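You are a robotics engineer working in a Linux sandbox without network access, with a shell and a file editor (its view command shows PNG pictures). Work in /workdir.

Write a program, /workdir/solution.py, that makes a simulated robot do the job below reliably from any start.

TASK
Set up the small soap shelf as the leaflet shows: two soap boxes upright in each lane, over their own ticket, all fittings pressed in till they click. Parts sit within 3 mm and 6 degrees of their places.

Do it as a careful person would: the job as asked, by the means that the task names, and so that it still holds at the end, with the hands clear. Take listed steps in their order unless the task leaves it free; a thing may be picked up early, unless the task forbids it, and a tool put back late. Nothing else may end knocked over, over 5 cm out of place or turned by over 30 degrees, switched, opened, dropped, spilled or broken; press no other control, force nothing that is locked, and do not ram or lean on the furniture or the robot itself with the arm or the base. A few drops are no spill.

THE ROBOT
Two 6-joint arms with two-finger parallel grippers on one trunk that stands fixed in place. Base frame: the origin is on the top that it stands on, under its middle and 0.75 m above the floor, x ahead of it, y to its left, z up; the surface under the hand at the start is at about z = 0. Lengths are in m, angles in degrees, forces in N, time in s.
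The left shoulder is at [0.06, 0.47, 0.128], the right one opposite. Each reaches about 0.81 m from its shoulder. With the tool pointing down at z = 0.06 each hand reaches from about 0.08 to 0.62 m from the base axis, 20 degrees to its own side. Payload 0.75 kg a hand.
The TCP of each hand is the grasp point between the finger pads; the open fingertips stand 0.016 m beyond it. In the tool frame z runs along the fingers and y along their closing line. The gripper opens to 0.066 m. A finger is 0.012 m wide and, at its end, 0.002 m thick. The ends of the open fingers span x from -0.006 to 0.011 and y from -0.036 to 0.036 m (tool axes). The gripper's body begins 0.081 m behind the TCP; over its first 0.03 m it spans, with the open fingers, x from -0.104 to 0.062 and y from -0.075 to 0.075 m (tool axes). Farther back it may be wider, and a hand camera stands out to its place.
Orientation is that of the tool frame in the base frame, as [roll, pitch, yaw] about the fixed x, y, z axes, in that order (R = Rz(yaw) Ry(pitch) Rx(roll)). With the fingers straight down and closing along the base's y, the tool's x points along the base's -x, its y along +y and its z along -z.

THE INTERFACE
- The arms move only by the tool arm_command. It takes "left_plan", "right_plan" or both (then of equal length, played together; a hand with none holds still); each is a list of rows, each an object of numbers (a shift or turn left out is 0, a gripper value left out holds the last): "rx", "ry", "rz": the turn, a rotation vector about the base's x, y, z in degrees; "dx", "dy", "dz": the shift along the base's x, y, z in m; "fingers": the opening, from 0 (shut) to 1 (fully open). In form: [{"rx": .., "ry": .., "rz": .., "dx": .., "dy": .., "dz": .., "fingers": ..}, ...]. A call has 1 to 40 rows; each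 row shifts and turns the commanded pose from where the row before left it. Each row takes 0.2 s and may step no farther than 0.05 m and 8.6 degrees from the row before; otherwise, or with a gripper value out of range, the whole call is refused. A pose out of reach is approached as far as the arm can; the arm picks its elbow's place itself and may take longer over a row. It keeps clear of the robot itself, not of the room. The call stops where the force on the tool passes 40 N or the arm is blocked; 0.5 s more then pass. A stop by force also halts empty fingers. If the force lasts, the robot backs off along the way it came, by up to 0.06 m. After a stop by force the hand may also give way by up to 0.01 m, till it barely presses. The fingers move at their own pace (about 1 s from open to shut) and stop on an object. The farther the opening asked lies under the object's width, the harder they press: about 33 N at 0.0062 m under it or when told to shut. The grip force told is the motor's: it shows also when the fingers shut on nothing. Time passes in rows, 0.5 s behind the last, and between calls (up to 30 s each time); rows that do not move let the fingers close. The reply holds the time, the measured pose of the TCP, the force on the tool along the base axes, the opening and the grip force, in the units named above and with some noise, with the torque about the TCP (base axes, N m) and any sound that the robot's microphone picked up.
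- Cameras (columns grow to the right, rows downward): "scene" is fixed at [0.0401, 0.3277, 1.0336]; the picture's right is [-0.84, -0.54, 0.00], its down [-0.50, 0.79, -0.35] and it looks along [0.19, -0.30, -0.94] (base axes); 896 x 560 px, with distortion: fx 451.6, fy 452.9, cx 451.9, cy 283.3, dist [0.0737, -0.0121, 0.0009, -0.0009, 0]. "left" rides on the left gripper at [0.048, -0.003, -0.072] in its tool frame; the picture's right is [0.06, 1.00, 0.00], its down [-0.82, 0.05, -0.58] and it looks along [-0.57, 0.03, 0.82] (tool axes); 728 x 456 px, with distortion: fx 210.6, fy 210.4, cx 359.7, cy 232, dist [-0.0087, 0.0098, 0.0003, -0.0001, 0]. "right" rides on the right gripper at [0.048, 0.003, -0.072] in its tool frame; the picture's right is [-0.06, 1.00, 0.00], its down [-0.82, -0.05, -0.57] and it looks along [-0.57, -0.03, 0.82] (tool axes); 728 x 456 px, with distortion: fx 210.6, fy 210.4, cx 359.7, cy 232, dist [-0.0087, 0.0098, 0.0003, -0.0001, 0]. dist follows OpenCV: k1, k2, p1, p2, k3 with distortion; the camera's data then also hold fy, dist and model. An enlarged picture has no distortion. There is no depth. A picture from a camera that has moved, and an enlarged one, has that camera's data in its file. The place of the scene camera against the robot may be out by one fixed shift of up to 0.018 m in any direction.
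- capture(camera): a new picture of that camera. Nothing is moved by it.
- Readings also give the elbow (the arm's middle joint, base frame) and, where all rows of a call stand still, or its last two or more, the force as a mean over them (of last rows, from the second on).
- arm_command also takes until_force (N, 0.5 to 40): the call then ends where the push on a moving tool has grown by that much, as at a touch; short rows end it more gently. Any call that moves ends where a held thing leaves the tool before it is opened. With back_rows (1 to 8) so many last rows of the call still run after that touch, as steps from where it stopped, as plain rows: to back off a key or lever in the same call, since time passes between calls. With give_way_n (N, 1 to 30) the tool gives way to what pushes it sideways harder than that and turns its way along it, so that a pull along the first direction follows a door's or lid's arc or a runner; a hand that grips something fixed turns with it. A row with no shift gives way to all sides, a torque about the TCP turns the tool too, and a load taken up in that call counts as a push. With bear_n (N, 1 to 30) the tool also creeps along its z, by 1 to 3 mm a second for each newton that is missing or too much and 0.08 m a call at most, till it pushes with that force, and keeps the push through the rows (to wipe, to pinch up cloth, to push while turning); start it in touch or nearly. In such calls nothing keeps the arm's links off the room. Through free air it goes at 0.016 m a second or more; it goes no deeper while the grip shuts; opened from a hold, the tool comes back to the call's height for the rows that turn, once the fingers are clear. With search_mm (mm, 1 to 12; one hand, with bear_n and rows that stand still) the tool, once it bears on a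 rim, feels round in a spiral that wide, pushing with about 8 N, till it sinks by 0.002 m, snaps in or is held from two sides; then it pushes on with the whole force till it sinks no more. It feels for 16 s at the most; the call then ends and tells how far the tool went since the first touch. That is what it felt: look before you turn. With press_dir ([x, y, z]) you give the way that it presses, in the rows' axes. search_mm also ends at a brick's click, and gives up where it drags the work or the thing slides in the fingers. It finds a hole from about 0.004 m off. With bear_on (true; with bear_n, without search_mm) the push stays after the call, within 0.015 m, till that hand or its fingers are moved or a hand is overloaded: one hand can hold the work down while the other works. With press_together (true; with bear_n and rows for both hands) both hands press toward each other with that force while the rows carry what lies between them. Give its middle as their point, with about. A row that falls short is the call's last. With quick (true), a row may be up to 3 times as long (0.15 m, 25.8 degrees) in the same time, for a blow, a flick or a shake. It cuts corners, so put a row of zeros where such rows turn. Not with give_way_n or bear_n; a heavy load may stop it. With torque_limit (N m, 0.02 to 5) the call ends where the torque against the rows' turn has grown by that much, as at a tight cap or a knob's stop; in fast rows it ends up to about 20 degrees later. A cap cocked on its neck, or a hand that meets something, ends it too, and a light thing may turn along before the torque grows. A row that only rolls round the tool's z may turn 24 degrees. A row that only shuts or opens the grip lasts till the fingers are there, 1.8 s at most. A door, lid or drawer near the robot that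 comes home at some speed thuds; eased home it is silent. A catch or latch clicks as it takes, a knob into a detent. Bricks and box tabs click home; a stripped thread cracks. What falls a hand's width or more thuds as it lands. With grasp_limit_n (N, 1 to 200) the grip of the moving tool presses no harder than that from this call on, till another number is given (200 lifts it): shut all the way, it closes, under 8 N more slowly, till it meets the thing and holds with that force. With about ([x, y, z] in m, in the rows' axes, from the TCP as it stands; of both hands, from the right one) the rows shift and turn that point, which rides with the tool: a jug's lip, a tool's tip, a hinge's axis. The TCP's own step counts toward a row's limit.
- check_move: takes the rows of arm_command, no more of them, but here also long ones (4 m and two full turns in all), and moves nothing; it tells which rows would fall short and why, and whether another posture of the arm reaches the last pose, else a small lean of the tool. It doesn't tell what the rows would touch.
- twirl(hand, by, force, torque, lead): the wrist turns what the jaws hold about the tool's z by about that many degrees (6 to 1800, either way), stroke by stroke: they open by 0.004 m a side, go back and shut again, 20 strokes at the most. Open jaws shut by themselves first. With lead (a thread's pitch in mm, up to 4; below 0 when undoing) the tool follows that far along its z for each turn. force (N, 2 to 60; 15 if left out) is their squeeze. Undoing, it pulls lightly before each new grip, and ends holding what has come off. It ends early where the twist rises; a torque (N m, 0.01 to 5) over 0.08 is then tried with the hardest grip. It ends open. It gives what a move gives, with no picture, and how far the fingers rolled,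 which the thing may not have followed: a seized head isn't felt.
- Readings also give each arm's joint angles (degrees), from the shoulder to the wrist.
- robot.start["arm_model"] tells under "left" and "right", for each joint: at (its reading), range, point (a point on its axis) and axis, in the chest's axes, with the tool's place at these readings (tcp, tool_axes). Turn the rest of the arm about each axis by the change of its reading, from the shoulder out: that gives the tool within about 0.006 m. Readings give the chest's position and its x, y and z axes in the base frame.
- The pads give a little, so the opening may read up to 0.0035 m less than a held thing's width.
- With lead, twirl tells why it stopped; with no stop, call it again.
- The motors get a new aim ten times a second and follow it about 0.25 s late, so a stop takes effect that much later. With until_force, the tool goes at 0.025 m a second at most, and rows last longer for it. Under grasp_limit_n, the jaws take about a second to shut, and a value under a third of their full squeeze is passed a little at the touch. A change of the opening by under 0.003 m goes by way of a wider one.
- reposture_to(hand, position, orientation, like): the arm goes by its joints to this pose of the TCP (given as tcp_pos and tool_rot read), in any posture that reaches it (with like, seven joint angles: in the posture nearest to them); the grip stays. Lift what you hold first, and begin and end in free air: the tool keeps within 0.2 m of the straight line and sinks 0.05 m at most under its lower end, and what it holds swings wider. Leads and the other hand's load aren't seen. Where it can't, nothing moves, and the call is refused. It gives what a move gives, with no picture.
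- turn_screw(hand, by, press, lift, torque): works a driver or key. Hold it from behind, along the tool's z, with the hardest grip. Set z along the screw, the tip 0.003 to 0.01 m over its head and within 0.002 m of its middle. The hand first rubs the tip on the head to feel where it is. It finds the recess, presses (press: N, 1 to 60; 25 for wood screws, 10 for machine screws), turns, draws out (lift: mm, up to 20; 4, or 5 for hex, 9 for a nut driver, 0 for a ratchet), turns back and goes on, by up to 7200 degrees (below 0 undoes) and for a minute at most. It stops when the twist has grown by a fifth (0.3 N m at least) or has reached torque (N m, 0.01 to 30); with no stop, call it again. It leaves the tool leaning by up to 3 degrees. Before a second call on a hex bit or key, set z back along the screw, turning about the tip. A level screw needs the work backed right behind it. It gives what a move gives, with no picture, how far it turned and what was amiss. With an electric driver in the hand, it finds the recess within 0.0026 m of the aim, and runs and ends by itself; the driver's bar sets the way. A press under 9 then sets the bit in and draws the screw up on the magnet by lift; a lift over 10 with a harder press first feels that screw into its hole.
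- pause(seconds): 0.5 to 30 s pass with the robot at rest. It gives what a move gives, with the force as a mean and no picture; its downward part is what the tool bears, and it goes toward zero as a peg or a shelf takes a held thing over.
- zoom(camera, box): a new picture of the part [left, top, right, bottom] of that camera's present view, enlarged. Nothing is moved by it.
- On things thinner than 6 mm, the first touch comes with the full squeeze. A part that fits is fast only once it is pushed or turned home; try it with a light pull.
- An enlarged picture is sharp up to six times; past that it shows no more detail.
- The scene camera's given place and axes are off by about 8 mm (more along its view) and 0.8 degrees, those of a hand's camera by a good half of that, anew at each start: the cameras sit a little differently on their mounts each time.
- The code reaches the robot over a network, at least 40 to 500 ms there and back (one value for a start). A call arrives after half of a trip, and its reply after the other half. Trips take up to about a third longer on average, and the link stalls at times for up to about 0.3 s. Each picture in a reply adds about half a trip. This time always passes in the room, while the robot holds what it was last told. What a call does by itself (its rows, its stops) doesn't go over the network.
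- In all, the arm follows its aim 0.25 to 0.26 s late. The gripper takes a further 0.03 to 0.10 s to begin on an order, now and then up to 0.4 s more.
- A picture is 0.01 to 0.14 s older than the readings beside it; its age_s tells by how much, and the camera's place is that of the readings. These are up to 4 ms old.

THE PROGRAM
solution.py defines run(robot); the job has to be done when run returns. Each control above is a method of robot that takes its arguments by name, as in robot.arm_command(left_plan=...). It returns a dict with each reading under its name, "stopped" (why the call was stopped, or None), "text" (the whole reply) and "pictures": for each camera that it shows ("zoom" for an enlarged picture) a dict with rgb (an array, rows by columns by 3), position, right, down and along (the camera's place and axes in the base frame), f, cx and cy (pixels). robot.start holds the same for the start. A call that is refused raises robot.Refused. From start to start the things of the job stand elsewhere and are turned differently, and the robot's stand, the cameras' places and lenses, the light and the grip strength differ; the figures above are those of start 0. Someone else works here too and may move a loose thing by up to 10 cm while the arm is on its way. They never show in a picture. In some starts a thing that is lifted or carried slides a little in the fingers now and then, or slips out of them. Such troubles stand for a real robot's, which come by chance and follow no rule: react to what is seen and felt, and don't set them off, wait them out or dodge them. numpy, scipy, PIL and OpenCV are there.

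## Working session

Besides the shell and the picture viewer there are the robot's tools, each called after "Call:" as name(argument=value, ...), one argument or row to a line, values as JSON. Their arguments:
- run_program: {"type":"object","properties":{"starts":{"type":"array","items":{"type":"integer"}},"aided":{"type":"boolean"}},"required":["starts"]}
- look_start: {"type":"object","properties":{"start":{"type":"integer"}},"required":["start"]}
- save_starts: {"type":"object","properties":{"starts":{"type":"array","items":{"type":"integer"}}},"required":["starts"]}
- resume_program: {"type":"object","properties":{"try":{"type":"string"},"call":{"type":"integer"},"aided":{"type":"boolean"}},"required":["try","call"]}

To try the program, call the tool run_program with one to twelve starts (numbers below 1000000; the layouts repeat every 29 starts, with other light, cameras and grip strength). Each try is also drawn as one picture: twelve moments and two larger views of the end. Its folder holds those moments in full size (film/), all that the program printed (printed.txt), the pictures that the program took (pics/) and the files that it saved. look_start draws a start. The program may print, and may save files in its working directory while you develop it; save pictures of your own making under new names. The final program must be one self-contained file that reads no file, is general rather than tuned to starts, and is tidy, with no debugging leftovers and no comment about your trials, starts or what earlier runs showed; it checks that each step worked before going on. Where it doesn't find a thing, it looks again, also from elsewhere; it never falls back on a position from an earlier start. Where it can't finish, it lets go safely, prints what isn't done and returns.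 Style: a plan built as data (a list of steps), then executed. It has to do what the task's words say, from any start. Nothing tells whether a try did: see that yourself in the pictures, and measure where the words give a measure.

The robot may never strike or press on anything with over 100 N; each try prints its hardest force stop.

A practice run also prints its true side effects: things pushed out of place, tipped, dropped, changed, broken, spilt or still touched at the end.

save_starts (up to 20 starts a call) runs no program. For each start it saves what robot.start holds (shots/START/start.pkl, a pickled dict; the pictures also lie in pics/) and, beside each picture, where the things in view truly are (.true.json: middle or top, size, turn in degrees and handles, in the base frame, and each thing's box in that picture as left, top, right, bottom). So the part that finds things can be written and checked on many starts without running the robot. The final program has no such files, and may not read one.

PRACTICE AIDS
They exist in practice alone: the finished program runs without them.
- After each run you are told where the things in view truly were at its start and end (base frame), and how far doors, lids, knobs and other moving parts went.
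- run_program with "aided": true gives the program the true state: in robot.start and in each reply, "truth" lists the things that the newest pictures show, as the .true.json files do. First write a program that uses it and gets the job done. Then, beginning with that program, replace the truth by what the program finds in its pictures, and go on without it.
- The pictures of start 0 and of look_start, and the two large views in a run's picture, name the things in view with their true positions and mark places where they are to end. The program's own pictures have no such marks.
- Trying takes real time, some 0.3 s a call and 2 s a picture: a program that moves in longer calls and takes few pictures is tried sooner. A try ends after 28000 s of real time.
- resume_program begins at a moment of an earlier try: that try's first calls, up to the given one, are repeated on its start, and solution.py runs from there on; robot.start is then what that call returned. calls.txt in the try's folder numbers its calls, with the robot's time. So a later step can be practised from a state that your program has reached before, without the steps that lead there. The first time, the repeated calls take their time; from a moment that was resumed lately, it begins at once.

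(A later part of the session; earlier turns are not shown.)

```bash
cd /workdir; cat src/c_vision.py src/e_base.py
```

```text
# ---------------------------------------------------------------- pictures

TABLE = (-0.15, -0.09)
HUES = {"blue": (137, 28, 0.08), "lavender": (65, 28, 0.15), "red": (-2, 20, 0.2),
        "orange": (-51, 14, 0.2), "yellow": (-78, 5, 0.28), "olive": (-100, 10, 0.18)}


class View:
    """A picture without distortion, with the pose of the camera that took it."""

    def __init__(self, picture, balance=(1, 1, 1)):
        rgb = np.ascontiguousarray(picture["rgb"])
        self.focal = np.array([picture["f"], picture.get("fy", picture["f"])], float)
        self.centre = np.array([picture["cx"], picture["cy"]], float) - 0.5
        if "dist" in picture:
            lens = np.c_[np.diag(np.r_[self.focal, 1])[:, :2], np.r_[self.centre, 1]]
            rgb = cv2.undistort(rgb, lens, np.array(picture["dist"], float))
        self.rgb = cv2.GaussianBlur(rgb.astype(np.float32), (0, 0), 0.6) * np.float32(balance)
        self.size = np.array(rgb.shape[1::-1])
        axes = np.array([picture[k] for k in ("right", "down", "along")], float).T
        self.pose = pose(picture["position"], Rotation.from_matrix(axes).as_matrix())
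        self.blind = self.empty = rgb.max(2) == 0
        self.maps, self.masks = {}, {}

    def pixels(self, points):
        """Where points given in the camera's frame show."""
        return points[..., :2] / np.maximum(points[..., 2:], 0.005) * self.focal + self.centre

    def project(self, points):
        return self.pixels(apply(inverse(self.pose), points))

    def rays(self, pixels):
        xy = (np.asarray(pixels, float) - self.centre) / self.focal
        return np.concatenate([xy, np.ones(xy.shape[:-1] + (1,))], -1) @ self.pose[:3, :3].T

    def ground(self, pixels, height=0.0):
        """The points at some height that show at these pixels."""
        rays = self.rays(pixels)
        return self.pose[:3, 3] + rays * (height - self.pose[2, 3]) / np.minimum(rays[..., 2:], -0.02)

    def sees(self, pixels):
        inside = ((pixels > 2) & (pixels < self.size - 3)).all(-1)
        return inside & ~pick_pixels(self.blind, pixels)

    def paint(self, bodies, corner=(0, 0), size=None, scale=1.0):
        """The silhouette of some placed shapes, as a mask of the picture or of a window in it."""
        mask = np.zeros((self.size if size is None else size)[::-1], np.uint8)
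        for shape, placed in bodies:
            to_camera = inverse(self.pose) @ placed
            for solid in shape.solids:
                corners = ahead(apply(to_camera, solid.corners))
                if len(corners):
                    spots = (self.pixels(corners) + 0.5 - corner) * scale - 0.5
                    cv2.fillConvexPoly(mask, cv2.convexHull(np.int32(spots * 16)), 1, shift=4)
        return mask

    def map(self, colour):
        if colour not in self.maps:
            self.maps[colour] = likeness(self.rgb, colour)
        return self.maps[colour]

    def mask(self, colour):
        if colour not in self.masks:
            self.masks[colour] = coloured(self.rgb, colour)
        return self.masks[colour] & ~self.blind


def ahead(corners, near=0.01):
    """The corners of a convex solid, cut off just in front of the camera."""
    front, back = corners[corners[:, 2] > near], corners[corners[:, 2] <= near]
    if not len(back):
        return front
    share = (front[:, None, 2:] - near) / (front[:, None, 2:] - back[:, 2:])
    return np.vstack([front, (front[:, None] + (back - front[:, None]) * share).reshape(-1, 3)])


def pick_pixels(image, pixels):
    at = np.clip(np.rint(pixels), 0, np.array(image.shape[1::-1]) - 1).astype(int)
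    return image[at[..., 1], at[..., 0]]


def sample(image, pixels):
    return cv2.remap(image, pixels.astype(np.float32), None, cv2.INTER_LINEAR,
                     borderMode=cv2.BORDER_REPLICATE)


def chroma(rgb):
    """Red and blue against green, which shade leaves alone."""
    level = np.log(rgb + np.float32(4))
    return level[..., 0] - level[..., 1], level[..., 2] - level[..., 1]


def white_balance(rgb):
    """Gains that give the table, which fills much of the picture, its own colour."""
    red, blue = chroma(rgb.astype(np.float32))
    table = (rgb[..., 1] > 50) & (abs(red + 0.22) < 0.16) & (abs(blue + 0.12) < 0.16)
    if table.mean() < 0.03:
        return np.ones(3)
    return np.exp([TABLE[0] - np.median(red[table]), 0, TABLE[1] - np.median(blue[table])])


def likeness(rgb, colour):
    """A map that is higher on things of this colour than on what lies round them."""
    level = np.log(rgb.sum(2) + 15)
    if colour == "bright":
        return level * 1.2
    red, blue = chroma(rgb)
    if colour == "white":
        return level * 1.2 + np.clip(red + 0.5 * blue, -0.3, 0) * 4
    hue, half, least = HUES[colour]
    turned = (red + 0.07 + 1j * (blue + 0.05)) * np.complex64(np.exp(-1j * hue * DEG))
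    strong = np.clip(turned.real / least - 1, 0, 1)
    aside = np.abs(turned.imag) - turned.real * np.float32(np.tan(half * DEG))
    return strong * np.clip(1 - aside / 0.05, 0, 1) * np.clip((rgb.max(2) - 18) / 15, 0, 1)


def coloured(rgb, colour):
    """The pixels that have this colour."""
    if colour in HUES:
        return likeness(rgb, colour) > 0.4
    red, blue = chroma(rgb)
    if colour == "table":
        return (red < -0.075) & (red > -0.33) & (abs(blue - 0.6 * red) < 0.075)
    return (abs(red) < 0.07) & (abs(blue + 0.07) < 0.075) & (rgb[..., 1] > 75)


def grown(mask, pixels):
    return cv2.dilate(np.uint8(mask), np.ones((2 * pixels + 1,) * 2, np.uint8)) > 0


# ---------------------------------------------------------------- fitting shapes to edges

@dataclass
class Fit:
    pose: np.ndarray          # of the thing, in the frame of the view's pose
    support: float            # share of its visible outline that was found
    count: int                # outline points found
    weight: np.ndarray        # information about a twist in the thing's own frame


def outline_in(view, traces, placed, hiders):
    """The visible outline: points and outward directions in the thing's frame, and their colours.

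    Other things hide it where they stand in front, or behind it in its own colour."""
    eye = apply(inverse(placed), view.pose[:3, 3])
    found = [(point, out, np.full(len(point), colour)) for point, out, colour in traces(eye)]
    point, out, colour = (np.concatenate(column) for column in zip(*found))
    world = apply(placed, point)
    keep = view.sees(view.project(world))
    for other in hiders:
        back = inverse(other.pose)
        origin = apply(back, view.pose[:3, 3])
        rays = apply(back, world[keep]) - origin
        begins = other.kind.shape.entry(origin, rays, 0.7 * MM)
        keep[keep] = np.where(colour[keep] == other.kind.colour, np.isinf(begins),
                              begins > 1 - 1.5 * MM / np.linalg.norm(rays, axis=1))
    return point[keep], out[keep], colour[keep]


def image_normals(view, to_camera, point, out):
    """Pixels of outline points, the edge's unit normal there and pixels per metre along it."""
    at = apply(to_camera, point)
    plane = unit(np.cross(at, np.cross(out @ to_camera[:3, :3].T, at)))
    normal = unit(plane[:, :2] / view.focal)
    return view.pixels(at), normal, view.focal[0] / np.maximum(at[:, 2], 0.01)


def find_edges(view, pixels, normal, colours, reach):
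    """How far along each normal the colour falls off, and whether it clearly does."""
    steps = np.arange(-reach - 2.5, reach + 2.6, 0.5)
    line = pixels[:, None] + normal[:, None] * steps[:, None]
    side = normal[:, None, ::-1] * [1, -1]
    fall = np.zeros((len(pixels), len(steps) - 4))
    for colour in set(colours):
        rows = colours == colour
        values = sum(sample(view.map(colour), line[rows] + k * side[rows]) for k in (-1, 0, 1)) / 3
        fall[rows] = values[:, :-4] - values[:, 4:]
    rgb = sum(sample(view.rgb, line + k * side) for k in (-1, 0, 1))
    contrast = np.linalg.norm(rgb[:, :-4] - rgb[:, 4:], axis=2)
    steps = steps[2:-2]
    peak = (fall >= np.roll(fall, 1, 1)) & (fall >= np.roll(fall, -1, 1)) & (np.abs(steps) <= reach)
    merit = peak * np.minimum(fall, 0.5) * (1 - 0.6 * (steps / (reach + 1.5)) ** 2)
    merit *= view.sees(line[:, 2:-2])
    best = merit.argmax(1)
    rows = np.arange(len(best))
    clear = merit[rows, best] > 0.07
    near = np.abs(np.arange(len(steps)) - best[:, None]) <= 2
    best = np.clip((contrast * near * (fall > 0)).argmax(1), 1, len(steps) - 2)
    left, mid, right = (contrast[rows, best + k] for k in (-1, 0, 1))
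    nudge = np.clip(0.5 * (left - right) / np.minimum(left - 2 * mid + right, -1e-6), -0.5, 0.5)
    return steps[best] + 0.5 * nudge, clear


def pixel_rates(view, to_camera, point, normal):
    """How far each point moves along its normal (pixels) for a twist in the thing's frame."""
    at = apply(to_camera, point)
    scaled = normal * view.focal / at[:, 2:]
    rate = np.c_[scaled, -(scaled * at[:, :2]).sum(1) / at[:, 2]] @ to_camera[:3, :3]
    return np.c_[rate, np.cross(point, rate)]


def spread(shift, turn, frame=None, about=(0, 0, 0)):
    """Information for these deviations along and about the axes of frame, turning about a point."""
    sigma = np.r_[np.broadcast_to(shift, 3), np.broadcast_to(turn, 3)]
    axes = np.eye(3) if frame is None else frame
    change = np.kron(np.eye(2), axes)
    change[:3, 3:] = axes @ np.cross(np.eye(3), about).T
    return change.T @ np.diag(sigma ** -2.0) @ change


def fit_edges(view, traces, start, prior, hiders=(), reaches=(5, 3, 2, 1.2, 0.8), expected=None):
    """Refine a pose so that the outline meets the picture's edges; reaches are in mm."""
    placed, expected = start, start if expected is None else expected
    result = Fit(start, 0.0, 0, np.zeros((6, 6)))
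    for reach in reaches:
        point, out, colours = outline_in(view, traces, placed, hiders)
        if len(point) < 12:
            return Fit(start, 0.0, 0, np.zeros((6, 6)))
        to_camera = inverse(view.pose) @ placed
        pixels, normal, scale = image_normals(view, to_camera, point, out)
        reach = float(np.ceil(np.clip(reach * MM * np.median(scale), 2, 40)))
        offset, clear = find_edges(view, pixels, normal, colours, reach)
        edge = pixels + normal * offset[:, None]
        for width in np.array([1.5, 1.0, 0.7, 0.6]) * reach + 0.3:
            to_camera = inverse(view.pose) @ placed
            error = ((edge - view.pixels(apply(to_camera, point))) * normal).sum(1)
            trust = clear * np.maximum(1 - (error / width) ** 2, 0) ** 2
            rates = pixel_rates(view, to_camera, point, normal)
            noise = 1.0 + 0.5 * reach
            weight = (rates.T * trust) @ rates / noise ** 2
            pull = (rates.T * trust) @ error / noise ** 2 + prior @ to_twist(inverse(placed) @ expected)
            placed = placed @ from_twist(np.linalg.solve(weight + prior, pull))
        met = clear & (np.abs(error) < np.maximum(1.0, 0.4 * MM * scale))
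        result = Fit(placed, met.mean(), int(met.sum()), weight)
    return result


def slide_to_edges(views, traces, start, hiders=(), reach=20 * MM, turn=6 * DEG, step=1.5 * MM):
    """The level shift and turn of a pose that best lays its outline on the pictures' edges."""
    probes = []
    for view in views:
        point, out, colours = outline_in(view, traces, start, hiders)
        every = len(point) * len(views) // 300 + 1
        for colour in set(colours[::every]):
            own = np.flatnonzero(colours[::every] == colour) * every
            _, normal, scale = image_normals(view, inverse(view.pose) @ start, point[own], out[own])
            probes.append((view, view.map(colour), apply(start, point[own]),
                           normal * np.maximum(1.5, 0.7 * step * scale)[:, None]))
    if not probes:
        return start
    points = np.vstack([probe[2] for probe in probes])
    pivot = points.mean(0)
    arm = np.linalg.norm(points - pivot, axis=1).max()
    steps = np.arange(-round(reach / step), round(reach / step) + 1) * step
    grid = np.array([(x, y, 0) for x in steps for y in steps if np.hypot(x, y) <= reach * 1.01])
    best = (-np.inf, start)
    for angle in np.linspace(-turn, turn, 2 * int(np.ceil(turn * arm / step / 1.5)) + 1):
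        turned = pose(pivot, rot_z(angle)) @ pose(-pivot)
        score, shifts = np.zeros(len(grid)), grid @ rot_z(yaw_of(start) + angle).T
        for view, levels, world, across in probes:
            at = view.project(apply(turned, world)[None] + shifts[:, None])
            fall = sample(levels, at - across) - sample(levels, at + across)
            score += (np.clip(fall, -0.6, 0.6) * view.sees(at)).sum(1)
        k = score.argmax()
        if score[k] > best[0]:
            best = (score[k], pose(shifts[k]) @ turned @ start)
    return best[1]
# ---------------------------------------------------------------- the base, and calibration by it

def locate_base(view, guess, reach, slots=SLOTS, hiders=()):
    """Fit the base in one picture, starting from a guess that may be off by reach."""
    traces = base_traces(slots)
    if reach > 4 * MM:
        guess = slide_to_edges([view], traces, guess, hiders, reach, min(reach * 4, 8 * DEG),
                               max(reach / 12, 1.5 * MM))
    reaches = (8, 6, 4, 3, 2, 1.2, 0.8) if reach > 15 * MM else (3, 2, 1.2, 0.8)
    eye = apply(inverse(guess), view.pose[:3, 3])
    return fit_edges(view, traces, guess, spread(reach / 2, reach * 2, about=eye), hiders, reaches)


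def search_base(views):
    """The empty base's pose, by matching its pattern to the pictures as seen from above."""
    cell = 4 * MM
    grid = np.stack(np.meshgrid(np.arange(-0.12, 0.76, cell), np.arange(-0.6, 0.6, cell), [DECK * MM],
                                indexing="ij"), -1)[:, :, 0]
    u, v = np.abs(np.mgrid[-47:48, -47:48] * cell / MM)
    pattern = np.float32((u < 164) & (v < 94)) - 2 * ((u < 152) & (v < 82))
    u, v = np.mgrid[-47:48, -47:48] * cell / MM
    for middle_u, middle_v, wide, long in SLOTS:
        pattern[(abs(u - middle_u) < wide / 2) & (abs(v - middle_v) < long / 2)] = 1.5
    pattern = np.float32(pattern - pattern.sum() / np.count_nonzero(pattern) * (pattern != 0))
    turned = {yaw: cv2.warpAffine(pattern, cv2.getRotationMatrix2D((47, 47), yaw, 1), (95, 95))
              for yaw in range(0, 360, 5)}
    matches = []
    for view in views:
        pixels = view.project(grid)
        level = sample(view.map("bright"), pixels)
        seen = view.sees(pixels) & (np.linalg.norm(grid - view.pose[:3, 3], axis=-1) < 0.5)
        around = cv2.blur(level * seen, (15, 15)) / (cv2.blur(np.float32(seen), (15, 15)) + 1e-3)
        relief = np.float32(np.clip((level - around) * 4, -1, 1) * seen)
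        scores = {yaw: cv2.filter2D(relief, -1, kernel) for yaw, kernel in turned.items()}
        yaw = max(scores, key=lambda angle: scores[angle].max())
        x, y, _ = grid.reshape(-1, 3)[scores[yaw].argmax()]
        matches.append((scores[yaw].max(), view, flat(x, y, yaw * DEG)))
    fits = [locate_base(view, guess @ flat(0, 0, turn), 24 * MM)
            for _, view, guess in sorted(matches, key=lambda m: -m[0])[:3] for turn in (0, np.pi)]
    best = max(fits, key=lambda fit: fit.count * fit.support ** 3)
    if best.support < 0.7:
        raise Trouble("the base is not to be seen")
    return flat(*best.pose[:2, 3], yaw_of(best.pose))


def calibrate(arms, base, sightings):
    """Set the arms' joint offsets and camera mounts so that all sightings of the base agree.

    A sighting is a picture, the base's pose in its camera and a weight. Returns the base's pose."""
    scale = np.r_[np.tile([3 * DEG] * 6 + [3 * MM] * 3 + [0.5 * DEG] * 3, 2), 0.1, 0.1, 0.5]

    def misses(values):
        values = values * scale
        for arm, own in zip(arms, values[:24].reshape(2, 12)):
            arm.offsets, arm.mount = own[:6], arm.given_mount @ from_twist(own[6:])
        placed = base @ flat(*values[24:])
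        return np.array([weight @ to_twist(inverse(
            view.arm.forward(view.read + view.arm.offsets) @ view.arm.mount @ seen) @ placed)
            for view, seen, weight in sightings]), placed

    def residuals(values):
        miss = misses(values)[0]
        return np.r_[(miss / (1 + (miss ** 2).sum(1, keepdims=True) / 30) ** 0.25).ravel(), values]

    return misses(least_squares(residuals, np.zeros(27), max_nfev=25).x)[1]


def sighting(view, fit):
    eye = apply(inverse(fit.pose), view.pose[:3, 3])
    doubt = (np.linalg.inv(fit.weight / 4 + spread(0.1, 1.0))
             + np.linalg.inv(spread(0.7 * MM, 0.15 * DEG, about=eye)))
    return view, inverse(view.pose) @ fit.pose, np.linalg.cholesky(np.linalg.inv(doubt)).T
```

```bash
cd /workdir; cat src/f_find.py src/g_world.py; cat dev/whole.py dev/devtools.py dev/build.py dev/fin.py
```

```text
# ---------------------------------------------------------------- finding loose parts

def nearest_views(views, point, count=8):
    """The pictures that show a point from nearest."""
    near = sorted((view for view in views if view.sees(view.project(point))),
                  key=lambda view: np.linalg.norm(view.pose[:3, 3] - point))
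    return [view for view in near[:count] if np.linalg.norm(view.pose[:3, 3] - point) < 0.55]


def blobs(view, colour, fixed, things):
    """Patches of a colour that nothing known explains, each with how promising it is."""
    unknown = ~grown(view.paint([thing.body for thing in things] + fixed * (colour == "white")), 3)
    patch = cv2.morphologyEx(np.uint8(view.mask(colour) & unknown), cv2.MORPH_CLOSE, np.ones((3, 3)))
    count, labels, stats, centres = cv2.connectedComponentsWithStats(patch)
    for k in np.flatnonzero(stats[1:, 4] > 25) + 1:
        at = view.ground(centres[k], 0.02)
        far = np.linalg.norm(at - view.pose[:3, 3])
        pixel = far / view.focal[0] * view.rays(centres[k]).dot(view.rays(centres[k])) ** -0.75
        free = all(shape.distance(apply(inverse(placed), at + (0, 0, 0.01))) > 0 for shape, placed in fixed)
        if free and far < 0.5 and 1e-4 < stats[k, 4] * pixel ** 2 < 0.012:
            blob = labels == k
            round_it = view.mask("table")[grown(blob, 5) & ~grown(blob, 2)].mean()
            if round_it > 0.15:
                yield round_it - 2 * far, view, blob, centres[k]


def guesses(view, blob, centre, kinds, count=4):
    """The things whose silhouettes fit a blob best."""
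    x, y, wide, high = cv2.boundingRect(np.uint8(blob))
    half = int(0.9 * max(wide, high)) + 6
    corner, scale = np.int32(centre) - half, 32 / half
    window = np.array([[scale, 0, 0], [0, scale, 0]]) - np.c_[np.zeros((2, 2)), (corner - 0.5) * scale + 0.5]
    own, table = (cv2.warpAffine(np.float32(m), window, (64, 64)) for m in (blob, view.mask("table")))
    found = []
    for kind in kinds:
        for rest in kind.rests:
            middle = apply(rest, kind.shape.middle)
            at = view.ground(centre, middle[2])
            options = []
            for yaw in np.arange(0, 180 if kind.two_faced and rest is kind.rests[0] else 360, 12) * DEG:
                placed = flat(*at[:2], yaw) @ pose(middle * (-1, -1, 0)) @ rest
                shade = np.float32(view.paint([(kind.shape, placed)], corner, (64, 64), scale))
                hit, miss = (cv2.matchTemplate(np.pad(m, 10), shade, cv2.TM_CCORR) for m in (own, table))
                overlap = hit / (own.sum() + 0.7 * miss + 0.3 * (shade.sum() - hit))
                row, column = np.unravel_index(overlap.argmax(), overlap.shape)
                moved = view.ground(centre + (np.array([column, row]) - 10) / scale, middle[2]) - at
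                options.append((overlap.max(), Thing(kind, shifted(placed, moved))))
            values = np.array([value for value, _ in options])
            peaks = (values >= np.roll(values, 1)) & (values >= np.roll(values, -1))
            found += [(value + 0.08 * (rest is kind.rests[0]), thing)
                      for (value, thing), peak in zip(options, peaks) if peak and value > 0.45]
    return [thing for _, thing in sorted(found, key=lambda item: -item[0])[:count]]


def agreement(views, thing, others, unseen=0.0):
    """How well the pictures bear a thing out, from 0 to 1; near to unseen where others hide it."""
    near = [other.body for other in others if np.linalg.norm(other.middle - thing.middle) < 0.2]
    scores, weights = [], []
    for view in views:
        pixels = view.project(apply(thing.pose, thing.kind.shape.corners))
        low, high = np.clip(np.int32([pixels.min(0) - 12, pixels.max(0) + 12]), 0, view.size)
        if (high - low).min() < 4:
            continue
        window = np.s_[low[1]:high[1], low[0]:high[0]]
        far = np.linalg.norm(thing.middle - view.pose[:3, 3])
        shown = ~view.blind[window] & ~grown(view.paint(near, low, high - low), 1)
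        shade = view.paint([thing.body], low, high - low) > 0
        step = int(np.clip(MM * view.focal[0] / far, 1, 3))
        inside, ring = shade & shown, grown(shade, 4 * step) & ~grown(shade, step) & shown
        if inside.sum() > 20 and ring.any():
            own, table = view.mask(thing.kind.colour)[window], view.mask("table")[window]
            hit, miss = own[inside].mean(), table[inside].mean()
            scores.append(hit / (0.3 + 0.7 * (hit + miss)) * (1 - 0.8 * own[ring].mean()))
            weights.append(inside.sum() / shade.sum() / far)
    return (np.dot(scores, weights) + 0.5 * unseen) / (sum(weights) + 0.5)


def best_guess(views, patch, kinds, things):
    """The thing that explains a blob best in all the pictures, and its score."""
    best = (0.0, None)
    for thing in guesses(*patch, kinds):
        near = nearest_views(views, thing.middle)
        if agreement(near, thing, things) > 0.2:
            for reach, turn, step in ((21, 12, 3), (9, 3, 1.5)):
                thing.pose = slide_to_edges(near, thing.kind.traces, thing.pose, (),
                                            reach * MM, turn * DEG, step * MM)
            score = agreement(near, thing, things) + 0.03 * thing.upright
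            best = max(best, (score, thing), key=lambda item: item[0])
    return best


def wanting(things):
    return [kind for kind in KINDS if sum(thing.kind is kind for thing in things) < kind.count]


def find_things(views, fixed, others, least=0.65):
    """The parts that the pictures show besides the others, each with its score."""
    found, doubtful = {}, {}

    def keep(thing, score):
        if all(gap(thing.body, body) > -5 * MM for body in fixed + [t.body for t in [*others, *found]]):
            found[thing] = score

    for colour in dict.fromkeys(kind.colour for kind in KINDS):
        patches = [patch for view in views for patch in blobs(view, colour, fixed, others)]
        tried = np.zeros((0, 3))
        for _, view, blob, centre in sorted(patches, key=lambda patch: -patch[0]):
            things, at = [*others, *found], view.ground(centre, 0.02)
            if (grown(view.paint([thing.body for thing in things]), 3)[blob].mean() > 0.5
                    or (np.linalg.norm(tried - at, axis=1) < 0.05).sum() > 3):
                continue
            score, thing = best_guess(views, (view, blob, centre),
                                      [kind for kind in KINDS if kind.colour == colour], things)
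            if score > 0.86:
                keep(thing, score)
            else:
                tried = np.vstack([tried, at])
                if score > least:
                    doubtful[thing] = score
    for thing in sorted(doubtful, key=doubtful.get, reverse=True):
        things = [*others, *found]
        if thing.kind in wanting(things) and agreement(nearest_views(views, thing.middle), thing, things) > least:
            keep(thing, doubtful[thing])
    return found
# ---------------------------------------------------------------- what stands on the table

CELL = 5 * MM
CELL_X, CELL_Y = np.arange(-0.06, 0.86, CELL), np.arange(-0.7, 0.86, CELL)
CELLS = np.stack(np.meshgrid(CELL_X, CELL_Y, [0.0], indexing="ij"), -1)[:, :, 0]
STAND = Shape(
    [prism(arc((0, 0), 55, 0, 315, 8), (0, 60), 2), block((-200, 32), both(32), (0, 600))]
    + [solid for y in both(SHOULDER[1] / MM) for solid in (
        prism(arc((SHOULDER[0] / MM, y), 108, 22.5, 337.5, 8), (0, 22), 2),
        prism(arc((SHOULDER[0] / MM, y), 66, 22.5, 337.5, 8), (0, 160), 2))], spacing=12 * MM)


def room(back, left, foot, span):
    """The two walls, and the leaflet that leans back from its foot (mm)."""
    return Shape([block((back, back + 100), (-900, left), (0, 700)),
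                  block((-300, back), (left, left + 100), (0, 700)),
                  prism([(foot, 0), (foot + 140, 265), (back, 265), (back, 0)], span, 1)], spacing=12 * MM)


def table_counts(views, points):
    """In how many pictures the table shows at each point, or behind it."""
    counts = np.zeros(points.shape[:-1], int)
    for view in views:
        pixels = view.project(points)
        near = np.linalg.norm(points - view.pose[:3, 3], axis=-1) < 0.7
        counts += near & view.sees(pixels) & pick_pixels(~grown(~view.mask("table"), 1), pixels)
    return counts


def bare_cells(views):
    return cv2.morphologyEx(np.uint8(table_counts(views, CELLS) > 0), cv2.MORPH_OPEN, np.ones((3, 3))) > 0


class World:
    """The room, the base and the parts, as far as they are known."""

    def __init__(self):
        self.room = room(630, 585, 440, (-300, 350))        # the space that is safe until it is seen
        self.base, self.things = None, []
        self.clutter = np.zeros((0, 3))

    @property
    def fixed(self):
        base = [] if self.base is None else [(BASE, self.base)]
        return [(self.room, np.eye(4)), (STAND, np.eye(4))] + base

    @property
    def loose(self):
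        return [thing for thing in self.things if not thing.fitted]

    def near(self, point, besides=None, reach=0.2):
        return [thing for thing in self.things
                if thing is not besides and np.linalg.norm(thing.middle - point) < reach]

    def add(self, thing):
        """Take in a part that is found late, and so was taken for clutter."""
        self.things.append(thing)
        self.clutter = self.clutter[thing.kind.shape.distance(apply(inverse(thing.pose), self.clutter)) > 0.03]

    def having(self, things):
        other = copy.copy(self)
        other.things = things
        return other

    def at_turn_of(self, kind):
        """The last step for a kind of part, and the world as it will be by then."""
        index = max(k for k, step in enumerate(PLAN) if step.kind is kind)
        left = [thing for thing in self.loose if any(step.kind is thing.kind for step in PLAN[index:])]
        return PLAN[index], self.having(
            left + [Thing(step.kind, self.base @ step.seat, True) for step in PLAN[:index]])

    def measure_room(self, views):
        """The walls and the leaflet stand where the bare table ends."""
        bare = bare_cells(views)
        left = np.median(np.where(bare, CELL_Y, 0).max(1)[(CELL_X > 0.25) & (CELL_X < 0.6)])
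        ends = np.where(bare, CELL_X[:, None], 0).max(0)
        within = (CELL_Y > -0.45) & (CELL_Y < left - 0.05)
        back = np.percentile(ends[within], 75)
        short = np.r_[0, within & (ends < back - 0.1), 0]
        runs = np.flatnonzero(np.diff(short)).reshape(-1, 2)
        first, last = max(runs, key=lambda run: run[1] - run[0], default=(0, 1))
        self.room = room(back / MM, left / MM, np.percentile(ends[first:last], 70) / MM,
                         CELL_Y[[first, last]] / MM)

    def measure_clutter(self, views):
        """Whatever else hides the table stands as high as no view of the table passes."""
        bodies = self.fixed + [thing.body for thing in self.things]
        hidden = np.zeros(CELLS.shape[:2], int)
        for view in views:
            pixels = view.project(CELLS)
            hidden += view.sees(pixels) & ~pick_pixels(grown(view.paint(bodies), 3), pixels)
        spots = CELLS[cv2.morphologyEx(np.uint8((hidden > 1) & ~bare_cells(views)), cv2.MORPH_OPEN,
                                       np.ones((2, 2))) > 0]
        for shape, placed in bodies:
            spots = spots[shape.distance(apply(inverse(placed), spots + (0, 0, CELL))) > 0.02]
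        columns = spots[:, None] + np.arange(0, 0.15, CELL)[:, None] * (0, 0, 1)
        self.clutter = columns[np.cumsum(table_counts(views, columns), 1) == 0]

    def clearance(self, body, ignore=None, table=True):
        """How much room a placed shape has beyond the margin that each neighbour calls for."""
        shape, placed = body
        margins = zip(self.fixed, (10 * MM, 8 * MM, 1 * MM))
        margins = [*margins, *((thing.body, (1 if thing.fitted else 4) * MM)
                               for thing in self.things if thing is not ignore)]
        least = min(gap(body, other) - margin for other, margin in margins)
        if table:
            least = min(least, apply(placed, shape.corners)[:, 2].min() - 2 * MM)
        near = self.clutter[(np.abs(self.clutter - placed[:3, 3]) < 0.2).all(1)]
        return min(least, shape.nearest(apply(inverse(placed), near), 0.03) - 6 * MM)

    def arm_clearance(self, arm, q, opening, ignore=None, held=None):
        """The same for an arm, whose gripper must also keep off its links.

        With held, the part that is ignored is in the hand, at that pose in the tool's frame."""
        tool, (elbow, corner) = arm.forward(q), arm.elbow(q)
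        wrist = tool[:3, 3] - tool[:3, 2] * HAND
        links = np.vstack([np.linspace(arm.shoulder, elbow, 10),
                           np.linspace(elbow, wrist + unit(elbow - wrist) * 0.105, 8)])
        hand = gripper(opening)
        bodies = [(hand, tool)] + ([] if held is None else [(ignore.kind.shape, tool @ held)])
        return min(*(self.clearance(body, ignore) for body in bodies),
                   self.room.nearest(np.r_[links, [corner]], 0.1) - 0.045,
                   hand.nearest(apply(inverse(tool), links), 0.1) - 0.025)
import sys; sys.path.insert(0,'/workdir/dev')
from devtools import *
def run(robot):
    init=Job.__init__
    def spy(s,r): init(s,r); DEV.job=s
    Job.__init__=spy
    core.run(Counted(robot)); print('cpu',round(time.process_time()))
from load import *
import core,time
KIND={k.name:k for k in KINDS}
def tw(a,b): return to_twist(inverse(a)@b)/[MM,MM,MM,DEG,DEG,DEG]
def f1(a): return '['+' '.join('%.1f'%x for x in a)+']'
def slant(T): return round(np.degrees(np.arccos(min(1,-T[2,2]))))
class Dev:
    job=None; n=0; f=None; frame=np.eye(4); truth=None; tbase=None
    def true(s,thing,p):
        if not s.truth: return ''
        T=s.truth['things'] if isinstance(s.truth,dict) else s.truth
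        for t in T:
            if 'base' in t['name']: s.tbase=flat(*t['centre'][:2],t['yaw']*DEG)
        if s.tbase is None: return ''
        p=s.tbase@inverse(s.job.world.base)@p; m=apply(p,thing.kind.shape.middle)
        T=[t for t in T if thing.kind.name.split()[-1] in t['name']]
        if not T: return ' | no truth'
        t=min(T,key=lambda t:np.linalg.norm(m-t['centre']))
        if np.linalg.norm(m-t['centre'])>.04: return ' | far'
        return f" | true-mine {f1((t['centre']-m)@p[:3,:3]/MM)} yaw {((t['yaw']-yaw_of(p)/DEG+90)%(180 if thing.kind.two_faced else 360)-90):.1f} tilt {t['tilt']} vs {np.degrees(np.arccos(min(1,p[2,2]))):.1f}"
    def log(s,*a):
        if s.f is None: s.f=open('log.txt','w')
        print(*a,file=s.f,flush=True)
    def save(s,tag,img): cv2.imwrite(f'v{s.n:02d}{tag}.jpg',img[:,:,::-1])
    def move(s,job,step,m):
        s.n+=1; s.job=job; s.frame=job.world.base
        s.log(f'#{s.n} call {s.calls()} t={m.arm.reply["t"]:.0f} {step} {m.arm.side} {"final" if m.step else "RELAY to "+f1(m.way[-1][:3,3]/MM)} from {f1(m.thing.middle/MM)} tips {m.hold.grip.tips} slant {slant(m.thing.pose@m.hold.tool)}/{slant(m.way[-1]@m.hold.tool)}')
        s.dump(job)
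        for t in job.world.things: t.logged=1
    def calls(s): return getattr(s.job.arms[0].robot,'n','?')
    def dump(s,job):
        w=job.world
        pickle.dump(dict(base=w.base,arms=[(a.offsets,a.mount,a.gains,a.aim) for a in job.arms],things=[(t.kind.name,t.pose,t.fitted) for t in w.things],room=[x.corners for x in w.room.solids],clutter=w.clutter.astype('f4'),done=[PLAN.index(d) for d in job.done]),open(f'state{s.calls()}.pkl','wb'))
    def seen(s,view,job,thing,fit):
        s.log(f'  seen {fit.support:.2f} {fit.count} {f1(tw(thing.pose,fit.pose))}'+s.true(thing,fit.pose)); s.save('a',draw(view,thing.kind.traces,fit.pose,job.world.near(thing.middle,thing)))
    def held(s,view,load,fit):
        pickle.dump(dict(side=load.arm.side,kind=load.thing.kind.name,pose=load.pose,tool=view.tool,cam=view.pose,opening=view.opening,gains=load.arm.gains,truth=s.truth,base=s.job.world.base,grip=(load.grip.axis,load.grip.tips),rgb=cv2.imencode('.png',np.uint8(np.clip(view.rgb,0,255)))[1],focal=view.focal,centre=view.centre,empty=np.packbits(view.empty)),open(f'held{s.calls()}.pkl','wb'))
        s.log(f'  held {fit.support:.2f} {fit.count} {f1(tw(view.tool@load.pose,fit.pose))} open {load.arm.opening:.1f}'+s.true(load.thing,fit.pose)); s.img=draw(view,load.thing.kind.traces,fit.pose); s.save('b',s.img)
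    def base(s,view,job,empty,hiders,fit):
        at=np.eye(4); at[:3,3]=apply(inverse(job.world.base),view.tool[:3,3])*(1,1,0)
        s.log(f'  base {fit.support:.2f} {fit.count} {f1(tw(job.world.base@at,fit.pose@at))}'); s.save('b',draw(view,base_traces(empty),fit.pose,hiders,img=s.img,col=(255,0,255)))
    def moved(s,arm,tool,heard=''):
        R=s.frame[:3,:3]; s.log(f'    at {f1((apply(arm.tool,TIPS)-apply(tool,TIPS))@R/MM)} {f1(turn_between(tool,arm.tool)@R/DEG)} F {f1(arm.force@R)} {heard.strip()}')
    def world(s,job,views):
        s.log('  world: wanting',[k.name for k in wanting(job.world.things)],[(t.kind.name,f1(t.middle/MM),'up' if t.upright else 'LYING') for t in job.world.things if not t.fitted and getattr(t,'logged',0)==0 or not t.upright])
        for t in job.world.things: t.logged=1
    def trouble(s,job,t):
        s.log(f'  TROUBLE at call {s.calls()}: {t}; open {job.busy.opening:.1f} tips {f1(apply(job.busy.tool,TIPS)/MM)}')
        if getattr(s,'stop',0): raise SystemExit
    def gripped(s,arm,grip): s.log(f'  gripped {arm.opening:.1f} of {grip.width} F {arm.reply[arm.side+"_grip_force"]}')
    def check(s,view,job,thing,seen):
        s.log(f'  check {seen:.2f}'+s.true(thing,thing.pose)); s.save('c',draw(view,thing.kind.traces,thing.pose,job.world.near(thing.middle,thing)))
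DEV=core.DEV=Dev()
class Counted:
    def __init__(s,robot,n=0): s.r=robot; s.n=n; s.start=robot.start; s.Refused=robot.Refused; s.rec=open('rec.pkl','wb')
    def __getattr__(s,k):
        def call(**kw):
            s.n+=1; t0=time.time(); r=getattr(s.r,k)(**kw)
            pickle.dump((s.n,k,kw,{a:b for a,b in r.items() if a not in('pictures','text')},[(a.aim,) for a in DEV.job.arms] if DEV.job else 0,time.time()-t0),s.rec); s.rec.flush()
            if r.get('truth'): DEV.truth=r['truth']
            if 'heard' in r['text'] or r['stopped']: DEV.log('    >> call',s.n,k,(r['stopped'] or '')[:90],r['text'].partition('heard')[2].strip().split('\n')[0])
            return r
        return call
def restore(robot,path,n):
    d=pickle.load(open(path,'rb')); robot.start.setdefault('pictures',{})
    for side in('left','right'): robot.start['pictures'].setdefault(side,{'rgb':np.zeros((4,4,3),'u1')})
    job=Job(Counted(robot,n)); w=job.world; w.base=d['base']
    for a,c in zip(job.arms,d['arms']):
        a.offsets,a.mount,a.gains=c[:3]
        if len(c)>3: a.aim=c[3]
    w.things=[Thing(KIND[k],p,f) for k,p,f in d['things']]; w.room=Shape([Solid(c/MM) for c in d['room']],12*MM); w.clutter=d['clutter']; job.focus=w.base[:3,3]; job.done=[PLAN[i] for i in d['done']]
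    DEV.job=job
    return job
import glob,re
head=open('/workdir/src/0_head.txt').read()
src=head+'\n\n'.join(open(f).read() for f in sorted(glob.glob('/workdir/src/[a-z]_*.py')))
src=''.join(l for l in src.splitlines(True) if not l.strip().startswith('DEV.'))
assert 'DEV' not in src
compile(src,'solution.py','exec'); open('/workdir/final.py','w').write(src)
print(len(src.splitlines()),'lines; longest',max(map(len,src.splitlines())))
from rec1 import *
from devtools import f1
def final(run):
    "last known true place of each thing against its seat"
    seats={}; base=None
    for n,k,kw,r,aims,dt in recs(run+'/rec.pkl'):
        T=r.get('truth') or []
        T=T['things'] if isinstance(T,dict) else T
        for t in T:
            if 'base' in t['name']: base=flat(*t['centre'][:2],t['yaw']*DEG)
        if base is None: continue
        for t in T:
            p=apply(inverse(base),t['centre'])/MM
            c=[(np.linalg.norm(p-s.place-s.kind.shape.middle/MM),i) for i,s in enumerate(PLAN) if s.kind.name.split()[-1] in t['name'] and (s.kind.colour not in LANES or s.kind.colour in t['name'])]
            if c and min(c)[0]<14:
                i=min(c)[1]; seats[i]=(n,p-PLAN[i].place-PLAN[i].kind.shape.middle/MM,(t['yaw']-yaw_of(base)/DEG+90)%(180 if PLAN[i].kind.two_faced else 360)-90,t['tilt'])
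    return seats
if __name__=='__main__':
  for run in sys.argv[1:]:
    S=final(run); print(run[-12:],'boxes',' '.join(f1(S[i][1])+'%.0f'%S[i][2] for i in range(7,13) if i in S),'| odd',[(i,n,f1(d),round(y),t) for i,(n,d,y,t) in S.items() if not 7<=i<13 and (np.abs(d).max()>1.4 or abs(y)>2 or t>2)],'unseen',[i for i in range(19) if i not in S])
```

```bash
cd /workdir/runs; for s in 3 5 6 7; do echo == $s; grep -n "TROUBLE\|RELAY" 018_start$s/log.txt | cut -c1-220; done
```

```text
== 3
153:#11 call 271 t=518 the lavender box at -84, 13.5 mm on the base right RELAY to [140.0 60.0 0.0] from [593.5 -252.5 25.9] tips (0, 0, 38) slant 10/10
242:#17 call 389 t=714 the back stop at 84, 44.4 mm on the base left RELAY to [180.0 60.0 0.0] from [590.2 313.7 28.0] tips (-14, -12.5, 40) slant 15/15
271:  TROUBLE at call 428: the lavender ticket is not where it was; open 65.8 tips [426.4 261.2 57.4]
288:#21 call 456 t=854 the olive ticket at 0, -64.7 mm on the base left RELAY to [220.0 340.0 0.0] from [505.0 -2.5 15.5] tips (-15, 0, 5) slant 20/20
323:  TROUBLE at call 502: the orange ticket has slid in the fingers; open 52.8 tips [314.8 -32.3 76.4]
325:  TROUBLE at call 505: the orange ticket has slid in the fingers; open 52.8 tips [317.3 -31.5 89.1]
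== 5
47:#4 call 137 t=277 the divider at 126, 14 mm on the base left RELAY to [140.0 -60.0 0.0] from [231.5 480.3 23.0] tips (0, 0, 18) slant 0/0
114:  TROUBLE at call 223: the front fence has slid in the fingers; open 1.8 tips [337.5 -34.8 76.0]
116:  TROUBLE at call 226: the front fence has slid in the fingers; open 1.8 tips [340.2 -31.0 84.7]
185:#12 call 312 t=566 the lavender box at -84, 13.5 mm on the base right RELAY to [140.0 -60.0 0.0] from [295.8 -380.7 25.9] tips (0, 0, 38) slant 0/0
285:#18 call 441 t=759 the back stop at 84, 44.4 mm on the base left RELAY to [140.0 60.0 0.0] from [410.0 481.5 28.0] tips (0, 6, 29) slant 0/0
320:  TROUBLE at call 484: the back stop has popped out again; open 13.9 tips [426.6 -33.4 90.9]
342:#21 call 515 t=794 the lavender ticket at -84, -64.7 mm on the base left RELAY to [180.0 -60.0 0.0] from [505.6 22.1 15.5] tips (-15, 0, 5) slant 10/10
349:  TROUBLE at call 524: something is in the way of the hand; open 32.1 tips [491.9 27.2 20.9]
351:#22 call 535 t=952 the lavender ticket at -84, -64.7 mm on the base left RELAY to [180.0 -60.0 0.0] from [504.0 22.1 15.3] tips (-15, 0, 5) slant 10/10
365:  TROUBLE at call 554: the lavender ticket is not where it was; open 65.9 tips [181.2 -62.6 57.2]
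369:  TROUBLE at call 566: the lavender ticket is not where it was; open 65.9 tips [179.3 -62.9 58.0]
373:  TROUBLE at call 578: the lavender ticket is not where it was; open 65.9 tips [182.0 -61.9 55.7]
392:#27 call 608 t=914 the olive ticket at 0, -64.7 mm on the base right RELAY to [140.0 -60.0 0.0] from [478.2 -185.7 15.5] tips (15, 0, 5) slant 0/0
429:  TROUBLE at call 659: the orange ticket has slid in the fingers; open 52.8 tips [312.8 -36.2 78.5]
464:  TROUBLE at call 703: the flag has slid in the fingers; open 4.8 tips [311.9 -81.6 104.3]
478:  TROUBLE at call 717: the flag does not click; open 4.8 tips [308.7 -77.5 52.2]
== 6
1:#1 call 81 t=188 the divider at -126, 14 mm on the base right RELAY to [140.0 -60.0 0.0] from [517.6 -38.0 15.5] tips (0, 1, 12) slant 20/20
59:#5 call 155 t=359 the divider at 126, 14 mm on the base left RELAY to [140.0 60.0 0.0] from [222.1 166.5 23.0] tips (0, 0, 18) slant 10/10
128:#10 call 243 t=440 the lavender box at -84, -18 mm on the base right RELAY to [140.0 60.0 0.0] from [452.3 -195.5 26.0] tips (0, 0, 38) slant 0/0
190:#14 call 328 t=703 the lavender box at -84, 13.5 mm on the base right RELAY to [140.0 60.0 0.0] from [186.1 -335.7 25.9] tips (0, 0, 38) slant 5/5
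219:#16 call 368 t=743 the olive box at 0, 13.5 mm on the base right RELAY to [140.0 60.0 0.0] from [186.0 -175.6 25.9] tips (0, 0, 38) slant 10/10
301:  TROUBLE at call 475: the back stop has popped out again; open 13.8 tips [454.5 48.0 95.7]
324:  TROUBLE at call 506: the back stop has popped out again; open 13.8 tips [453.6 48.0 88.1]
347:#23 call 538 t=1113 the back stop at 84, 44.4 mm on the base left RELAY to [140.0 100.0 0.0] from [617.0 313.6 28.0] tips (0, 6, 29) slant 30/30
400:  TROUBLE at call 607: the olive ticket has slid in the fingers; open 52.9 tips [341.2 46.0 78.0]
452:  TROUBLE at call 671: the flag does not click; open 4.8 tips [339.8 -86.4 56.1]
454:  TROUBLE at call 675: the flag has slid in the fingers; open 4.8 tips [341.0 -88.5 101.7]
== 7
43:#4 call 133 t=282 the divider at 126, 14 mm on the base left RELAY to [300.0 60.0 0.0] from [235.1 196.8 23.0] tips (0, 0, 18) slant 0/0
183:  TROUBLE at call 314: the fingers did not close on the olive box; open 33.0 tips [502.8 -409.6 36.2]
191:  TROUBLE at call 332: the fingers did not close on the olive box; open 32.6 tips [502.3 -409.3 34.6]
199:  TROUBLE at call 350: the fingers did not close on the olive box; open 32.8 tips [503.2 -410.2 36.2]
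207:  TROUBLE at call 368: the fingers did not close on the olive box; open 33.0 tips [503.5 -410.2 37.2]
215:  TROUBLE at call 386: the fingers did not close on the olive box; open 32.3 tips [504.2 -410.0 37.2]
223:  TROUBLE at call 404: the fingers did not close on the olive box; open 33.0 tips [505.2 -409.0 37.4]
231:  TROUBLE at call 422: the fingers did not close on the olive box; open 33.0 tips [505.1 -408.3 35.7]
311:  TROUBLE at call 532: the back stop does not click; open 2.9 tips [238.1 -85.5 54.8]
355:#27 call 587 t=1173 the olive ticket at 0, -64.7 mm on the base left RELAY to [380.0 -20.0 0.0] from [414.4 85.4 15.5] tips (0, 1, 12) slant 5/5
```

```bash
cd /workdir/runs; sed -n 175,250p 018_start7/log.txt | cut -c1-230; ls 018_start7 | head -100 | tr '\n' ' '
```

```text
    at [0.4 -0.4 0.5] [0.5 0.3 0.2] F [-10.7 4.1 1.9] 
  check 0.85 | true-mine [-0.4 6.4 0.0] yaw 0.0 tilt 0 vs 0.0
#13 call 307 t=570 the olive box at 0, 13.5 mm on the base right final from [504.5 -408.2 25.9] tips (0, 0, 38) slant 5/13
  seen 0.79 166 [-0.8 -0.7 -0.3 -0.1 -0.0 -0.6] | true-mine [-0.8 -1.1 0.3] yaw -0.2 tilt 0 vs 0.1
    at [-0.6 0.0 1.9] [0.4 0.1 0.1] F [-0.6 1.8 2.5] 
    at [-0.5 0.3 0.8] [0.3 0.1 0.1] F [-0.4 2.0 1.9] 
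    at [0.3 -0.9 -0.3] [-0.2 0.0 -0.1] F [-0.3 1.6 2.2] 
  gripped 33.0 of 30 F 33.3
  TROUBLE at call 314: the fingers did not close on the olive box; open 33.0 tips [502.8 -409.6 36.2]
  world: wanting [] []
#14 call 325 t=610 the olive box at 0, 13.5 mm on the base right final from [503.7 -408.7 25.7] tips (0, 0, 38) slant 5/13
  seen 0.74 156 [0.2 0.2 -0.3 -0.0 0.1 -0.6] | true-mine [-1.0 -1.3 0.6] yaw 0.4 tilt 0 vs 0.2
    at [-0.2 0.5 0.1] [0.0 -0.1 0.0] F [-1.1 1.8 2.5] 
    at [-0.6 -0.3 0.6] [0.0 -0.1 -0.1] F [1.1 1.5 2.0] 
    at [0.7 -0.1 -0.3] [0.2 0.1 0.2] F [-0.5 2.4 1.5] 
  gripped 32.6 of 30 F 33.0
  TROUBLE at call 332: the fingers did not close on the olive box; open 32.6 tips [502.3 -409.3 34.6]
  world: wanting [] []
#15 call 343 t=660 the olive box at 0, 13.5 mm on the base right final from [503.9 -408.5 25.4] tips (0, 0, 38) slant 5/13
  seen 0.79 165 [0.1 -0.4 -0.0 0.1 0.1 -0.8] | true-mine [-1.1 -0.8 0.7] yaw 0.3 tilt 0 vs 0.2
    at [0.5 -0.0 1.3] [-0.3 -0.1 -0.3] F [-1.5 0.4 2.4] 
    at [-0.0 1.5 0.4] [0.0 0.1 0.0] F [-0.7 0.6 2.4] 
    at [0.6 -0.7 -0.0] [-0.0 0.0 -0.3] F [-0.8 1.4 2.0] 
  gripped 32.8 of 30 F 33.1
  TROUBLE at call 350: the fingers did not close on the olive box; open 32.8 tips [503.2 -410.2 36.2]
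  world: wanting [] []
#16 call 361 t=708 the olive box at 0, 13.5 mm on the base right final from [504.0 -409.0 25.3] tips (0, 0, 38) slant 5/13
  seen 0.76 159 [-0.0 -0.3 0.1 0.1 -0.1 -0.9] | true-mine [-1.1 -0.5 0.6] yaw 0.1 tilt 0 vs 0.2
    at [-0.1 0.4 0.8] [-0.1 0.0 0.0] F [-0.4 1.9 2.0] 
    at [-0.0 -0.0 0.8] [-0.0 0.1 0.0] F [0.2 1.2 0.7] 
    at [0.1 -0.9 0.7] [-0.0 0.1 0.2] F [-0.3 1.6 2.2] 
  gripped 33.0 of 30 F 33.2
  TROUBLE at call 368: the fingers did not close on the olive box; open 33.0 tips [503.5 -410.2 37.2]
  world: wanting [] []
#17 call 379 t=758 the olive box at 0, 13.5 mm on the base right final from [503.9 -409.3 25.4] tips (0, 0, 38) slant 5/13
  seen 0.73 154 [0.3 0.4 -0.1 -0.1 -0.2 -0.1] | true-mine [-1.2 -1.0 0.8] yaw 0.2 tilt 0 vs 0.0
    at [-0.4 0.1 1.6] [0.2 -0.2 0.1] F [0.5 1.9 1.9] 
    at [-0.2 -0.1 0.9] [0.1 0.1 0.0] F [0.4 2.3 1.9] 
    at [0.5 0.2 -0.2] [-0.0 0.1 0.1] F [-0.1 1.0 2.0] 
  gripped 32.3 of 30 F 33.1
  TROUBLE at call 386: the fingers did not close on the olive box; open 32.3 tips [504.2 -410.0 37.2]
  world: wanting [] []
#18 call 397 t=808 the olive box at 0, 13.5 mm on the base right final from [504.1 -408.9 25.2] tips (0, 0, 38) slant 5/13
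  seen 0.76 160 [0.7 0.3 0.1 -0.0 0.1 -0.8] | true-mine [-1.0 -1.2 0.7] yaw -0.0 tilt 0 vs 0.1
    at [0.7 0.0 0.9] [-0.1 0.0 -0.2] F [-0.6 1.0 2.3] 
    at [-0.1 -0.1 -0.3] [-0.2 -0.1 0.0] F [0.4 1.2 2.4] 
    at [-0.2 0.2 0.1] [0.1 0.1 0.1] F [0.3 1.7 2.8] 
  gripped 33.0 of 30 F 33.0
  TROUBLE at call 404: the fingers did not close on the olive box; open 33.0 tips [505.2 -409.0 37.4]
  world: wanting [] []
#19 call 415 t=859 the olive box at 0, 13.5 mm on the base right final from [504.9 -408.6 25.3] tips (0, 0, 38) slant 5/13
  seen 0.77 161 [0.1 1.7 -0.0 0.0 -0.1 -0.4] | true-mine [-1.2 -1.9 0.7] yaw 0.4 tilt 0 vs 0.1
    at [-0.4 0.4 0.1] [-0.2 0.2 0.2] F [0.1 1.6 1.9] 
    at [-0.2 -0.4 -0.0] [-0.2 0.1 -0.1] F [0.6 1.6 2.0] 
    at [-0.2 0.1 0.7] [-0.2 0.1 -0.1] F [-0.8 1.0 1.9] 
  gripped 33.0 of 30 F 33.6
  TROUBLE at call 422: the fingers did not close on the olive box; open 33.0 tips [505.1 -408.3 35.7]
  world: wanting [] []
#20 call 433 t=910 the olive box at 0, 13.5 mm on the base right final from [505.2 -407.0 25.3] tips (-12, 0, 38) slant 30/32
  seen 0.94 131 [1.1 0.2 0.2 -0.0 -0.0 -0.1] | true-mine [-1.4 -1.0 0.5] yaw -0.5 tilt 0 vs 0.1
    at [0.4 -0.1 -0.8] [-0.2 -0.0 -0.2] F [-0.6 1.1 2.5] 
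    at [0.1 -0.1 -0.1] [-0.2 0.0 -0.1] F [-0.3 1.3 2.7] 
    at [-0.9 0.6 -0.0] [0.2 0.1 0.3] F [-0.4 0.9 2.1] 
  gripped 29.3 of 30 F 33.3
  held 0.86 71 [-0.6 -0.2 0.2 -0.2 0.1 -0.0] open 29.3 | true-mine [-0.4 0.4 0.8] yaw -0.2 tilt 12 vs 11.9
  base 0.96 152 [0.1 0.2 -0.4 0.1 -0.1 0.1]
    at [1.7 0.9 -0.4] [-0.0 -0.1 0.1] F [-0.2 1.0 0.9] 
    at [-0.4 -0.2 -0.7] [0.2 -0.0 -0.2] F [4.6 -2.2 -1.7] 
    at [0.3 -0.1 1.2] [0.2 0.1 -0.0] F [-0.0 0.6 0.9] 
    at [0.6 0.5 0.4] [0.2 0.0 -0.0] F [-1.1 0.5 1.4] 
    at [-1.0 0.6 -0.2] [-0.1 0.3 0.1] F [-0.3 0.8 3.9] 
    at [-1.0 0.5 -0.3] [-0.1 0.3 0.1] F [-1.9 1.0 9.1] 
    at [-1.0 0.5 -0.3] [-0.0 0.3 0.1] F [1.0 -1.0 6.2] 
  check 0.70 | true-mine [-1.6 -0.3 0.0] yaw 0.0 tilt 0 vs 0.0
#21 call 456 t=965 the orange box at 84, 13.5 mm on the base right final from [386.5 -32.4 26.0] tips (0, 0, 38) slant 0/12
  seen 1.00 210 [0.3 0.6 -0.0 0.1 0.0 -1.3] | true-mine [-0.4 0.1 0.1] yaw -0.0 tilt 0 vs 0.1
calls.txt film film.png held109.pkl held126.pkl held143.pkl held161.pkl held178.pkl held196.pkl held213.pkl held230.pkl held252.pkl held273.pkl held293.pkl held445.pkl held466.pkl held487.pkl held505.pkl held522.pkl held536.pkl held553.pkl held579.pkl held598.pkl held619.pkl held636.pkl held654.pkl held92.pkl log.txt pics printed.txt rec.pkl solution.py state116.pkl state133.pkl state150.pkl state167.pkl state186.pkl state203.pkl state219.pkl state242.pkl state263.pkl state283.pkl state307.pkl state325.pkl state343.pkl state361.pkl state379.pkl state397.pkl state415.pkl state433.pkl state456.pkl state476.pkl state495.pkl state512.pkl state543.pkl state568.pkl state587.pkl state608.pkl state626.pkl state644.pkl state81.pkl state99.pkl v01a.jpg v01b.jpg v02a.jpg v02b.jpg v03a.jpg v03b.jpg v04a.jpg v04b.jpg v05a.jpg v05b.jpg v06a.jpg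 v06b.jpg v07a.jpg v07b.jpg v08a.jpg v08b.jpg v09a.jpg v09b.jpg v09c.jpg v10a.jpg v10b.jpg v10c.jpg v11a.jpg v11b.jpg v11c.jpg v12a.jpg v12b.jpg v12c.jpg v13a.jpg v14a.jpg v15a.jpg v16a.jpg v17a.jpg v18a.jpg v19a.jpg v20a.jpg v20b.jpg v20c.jpg 
```

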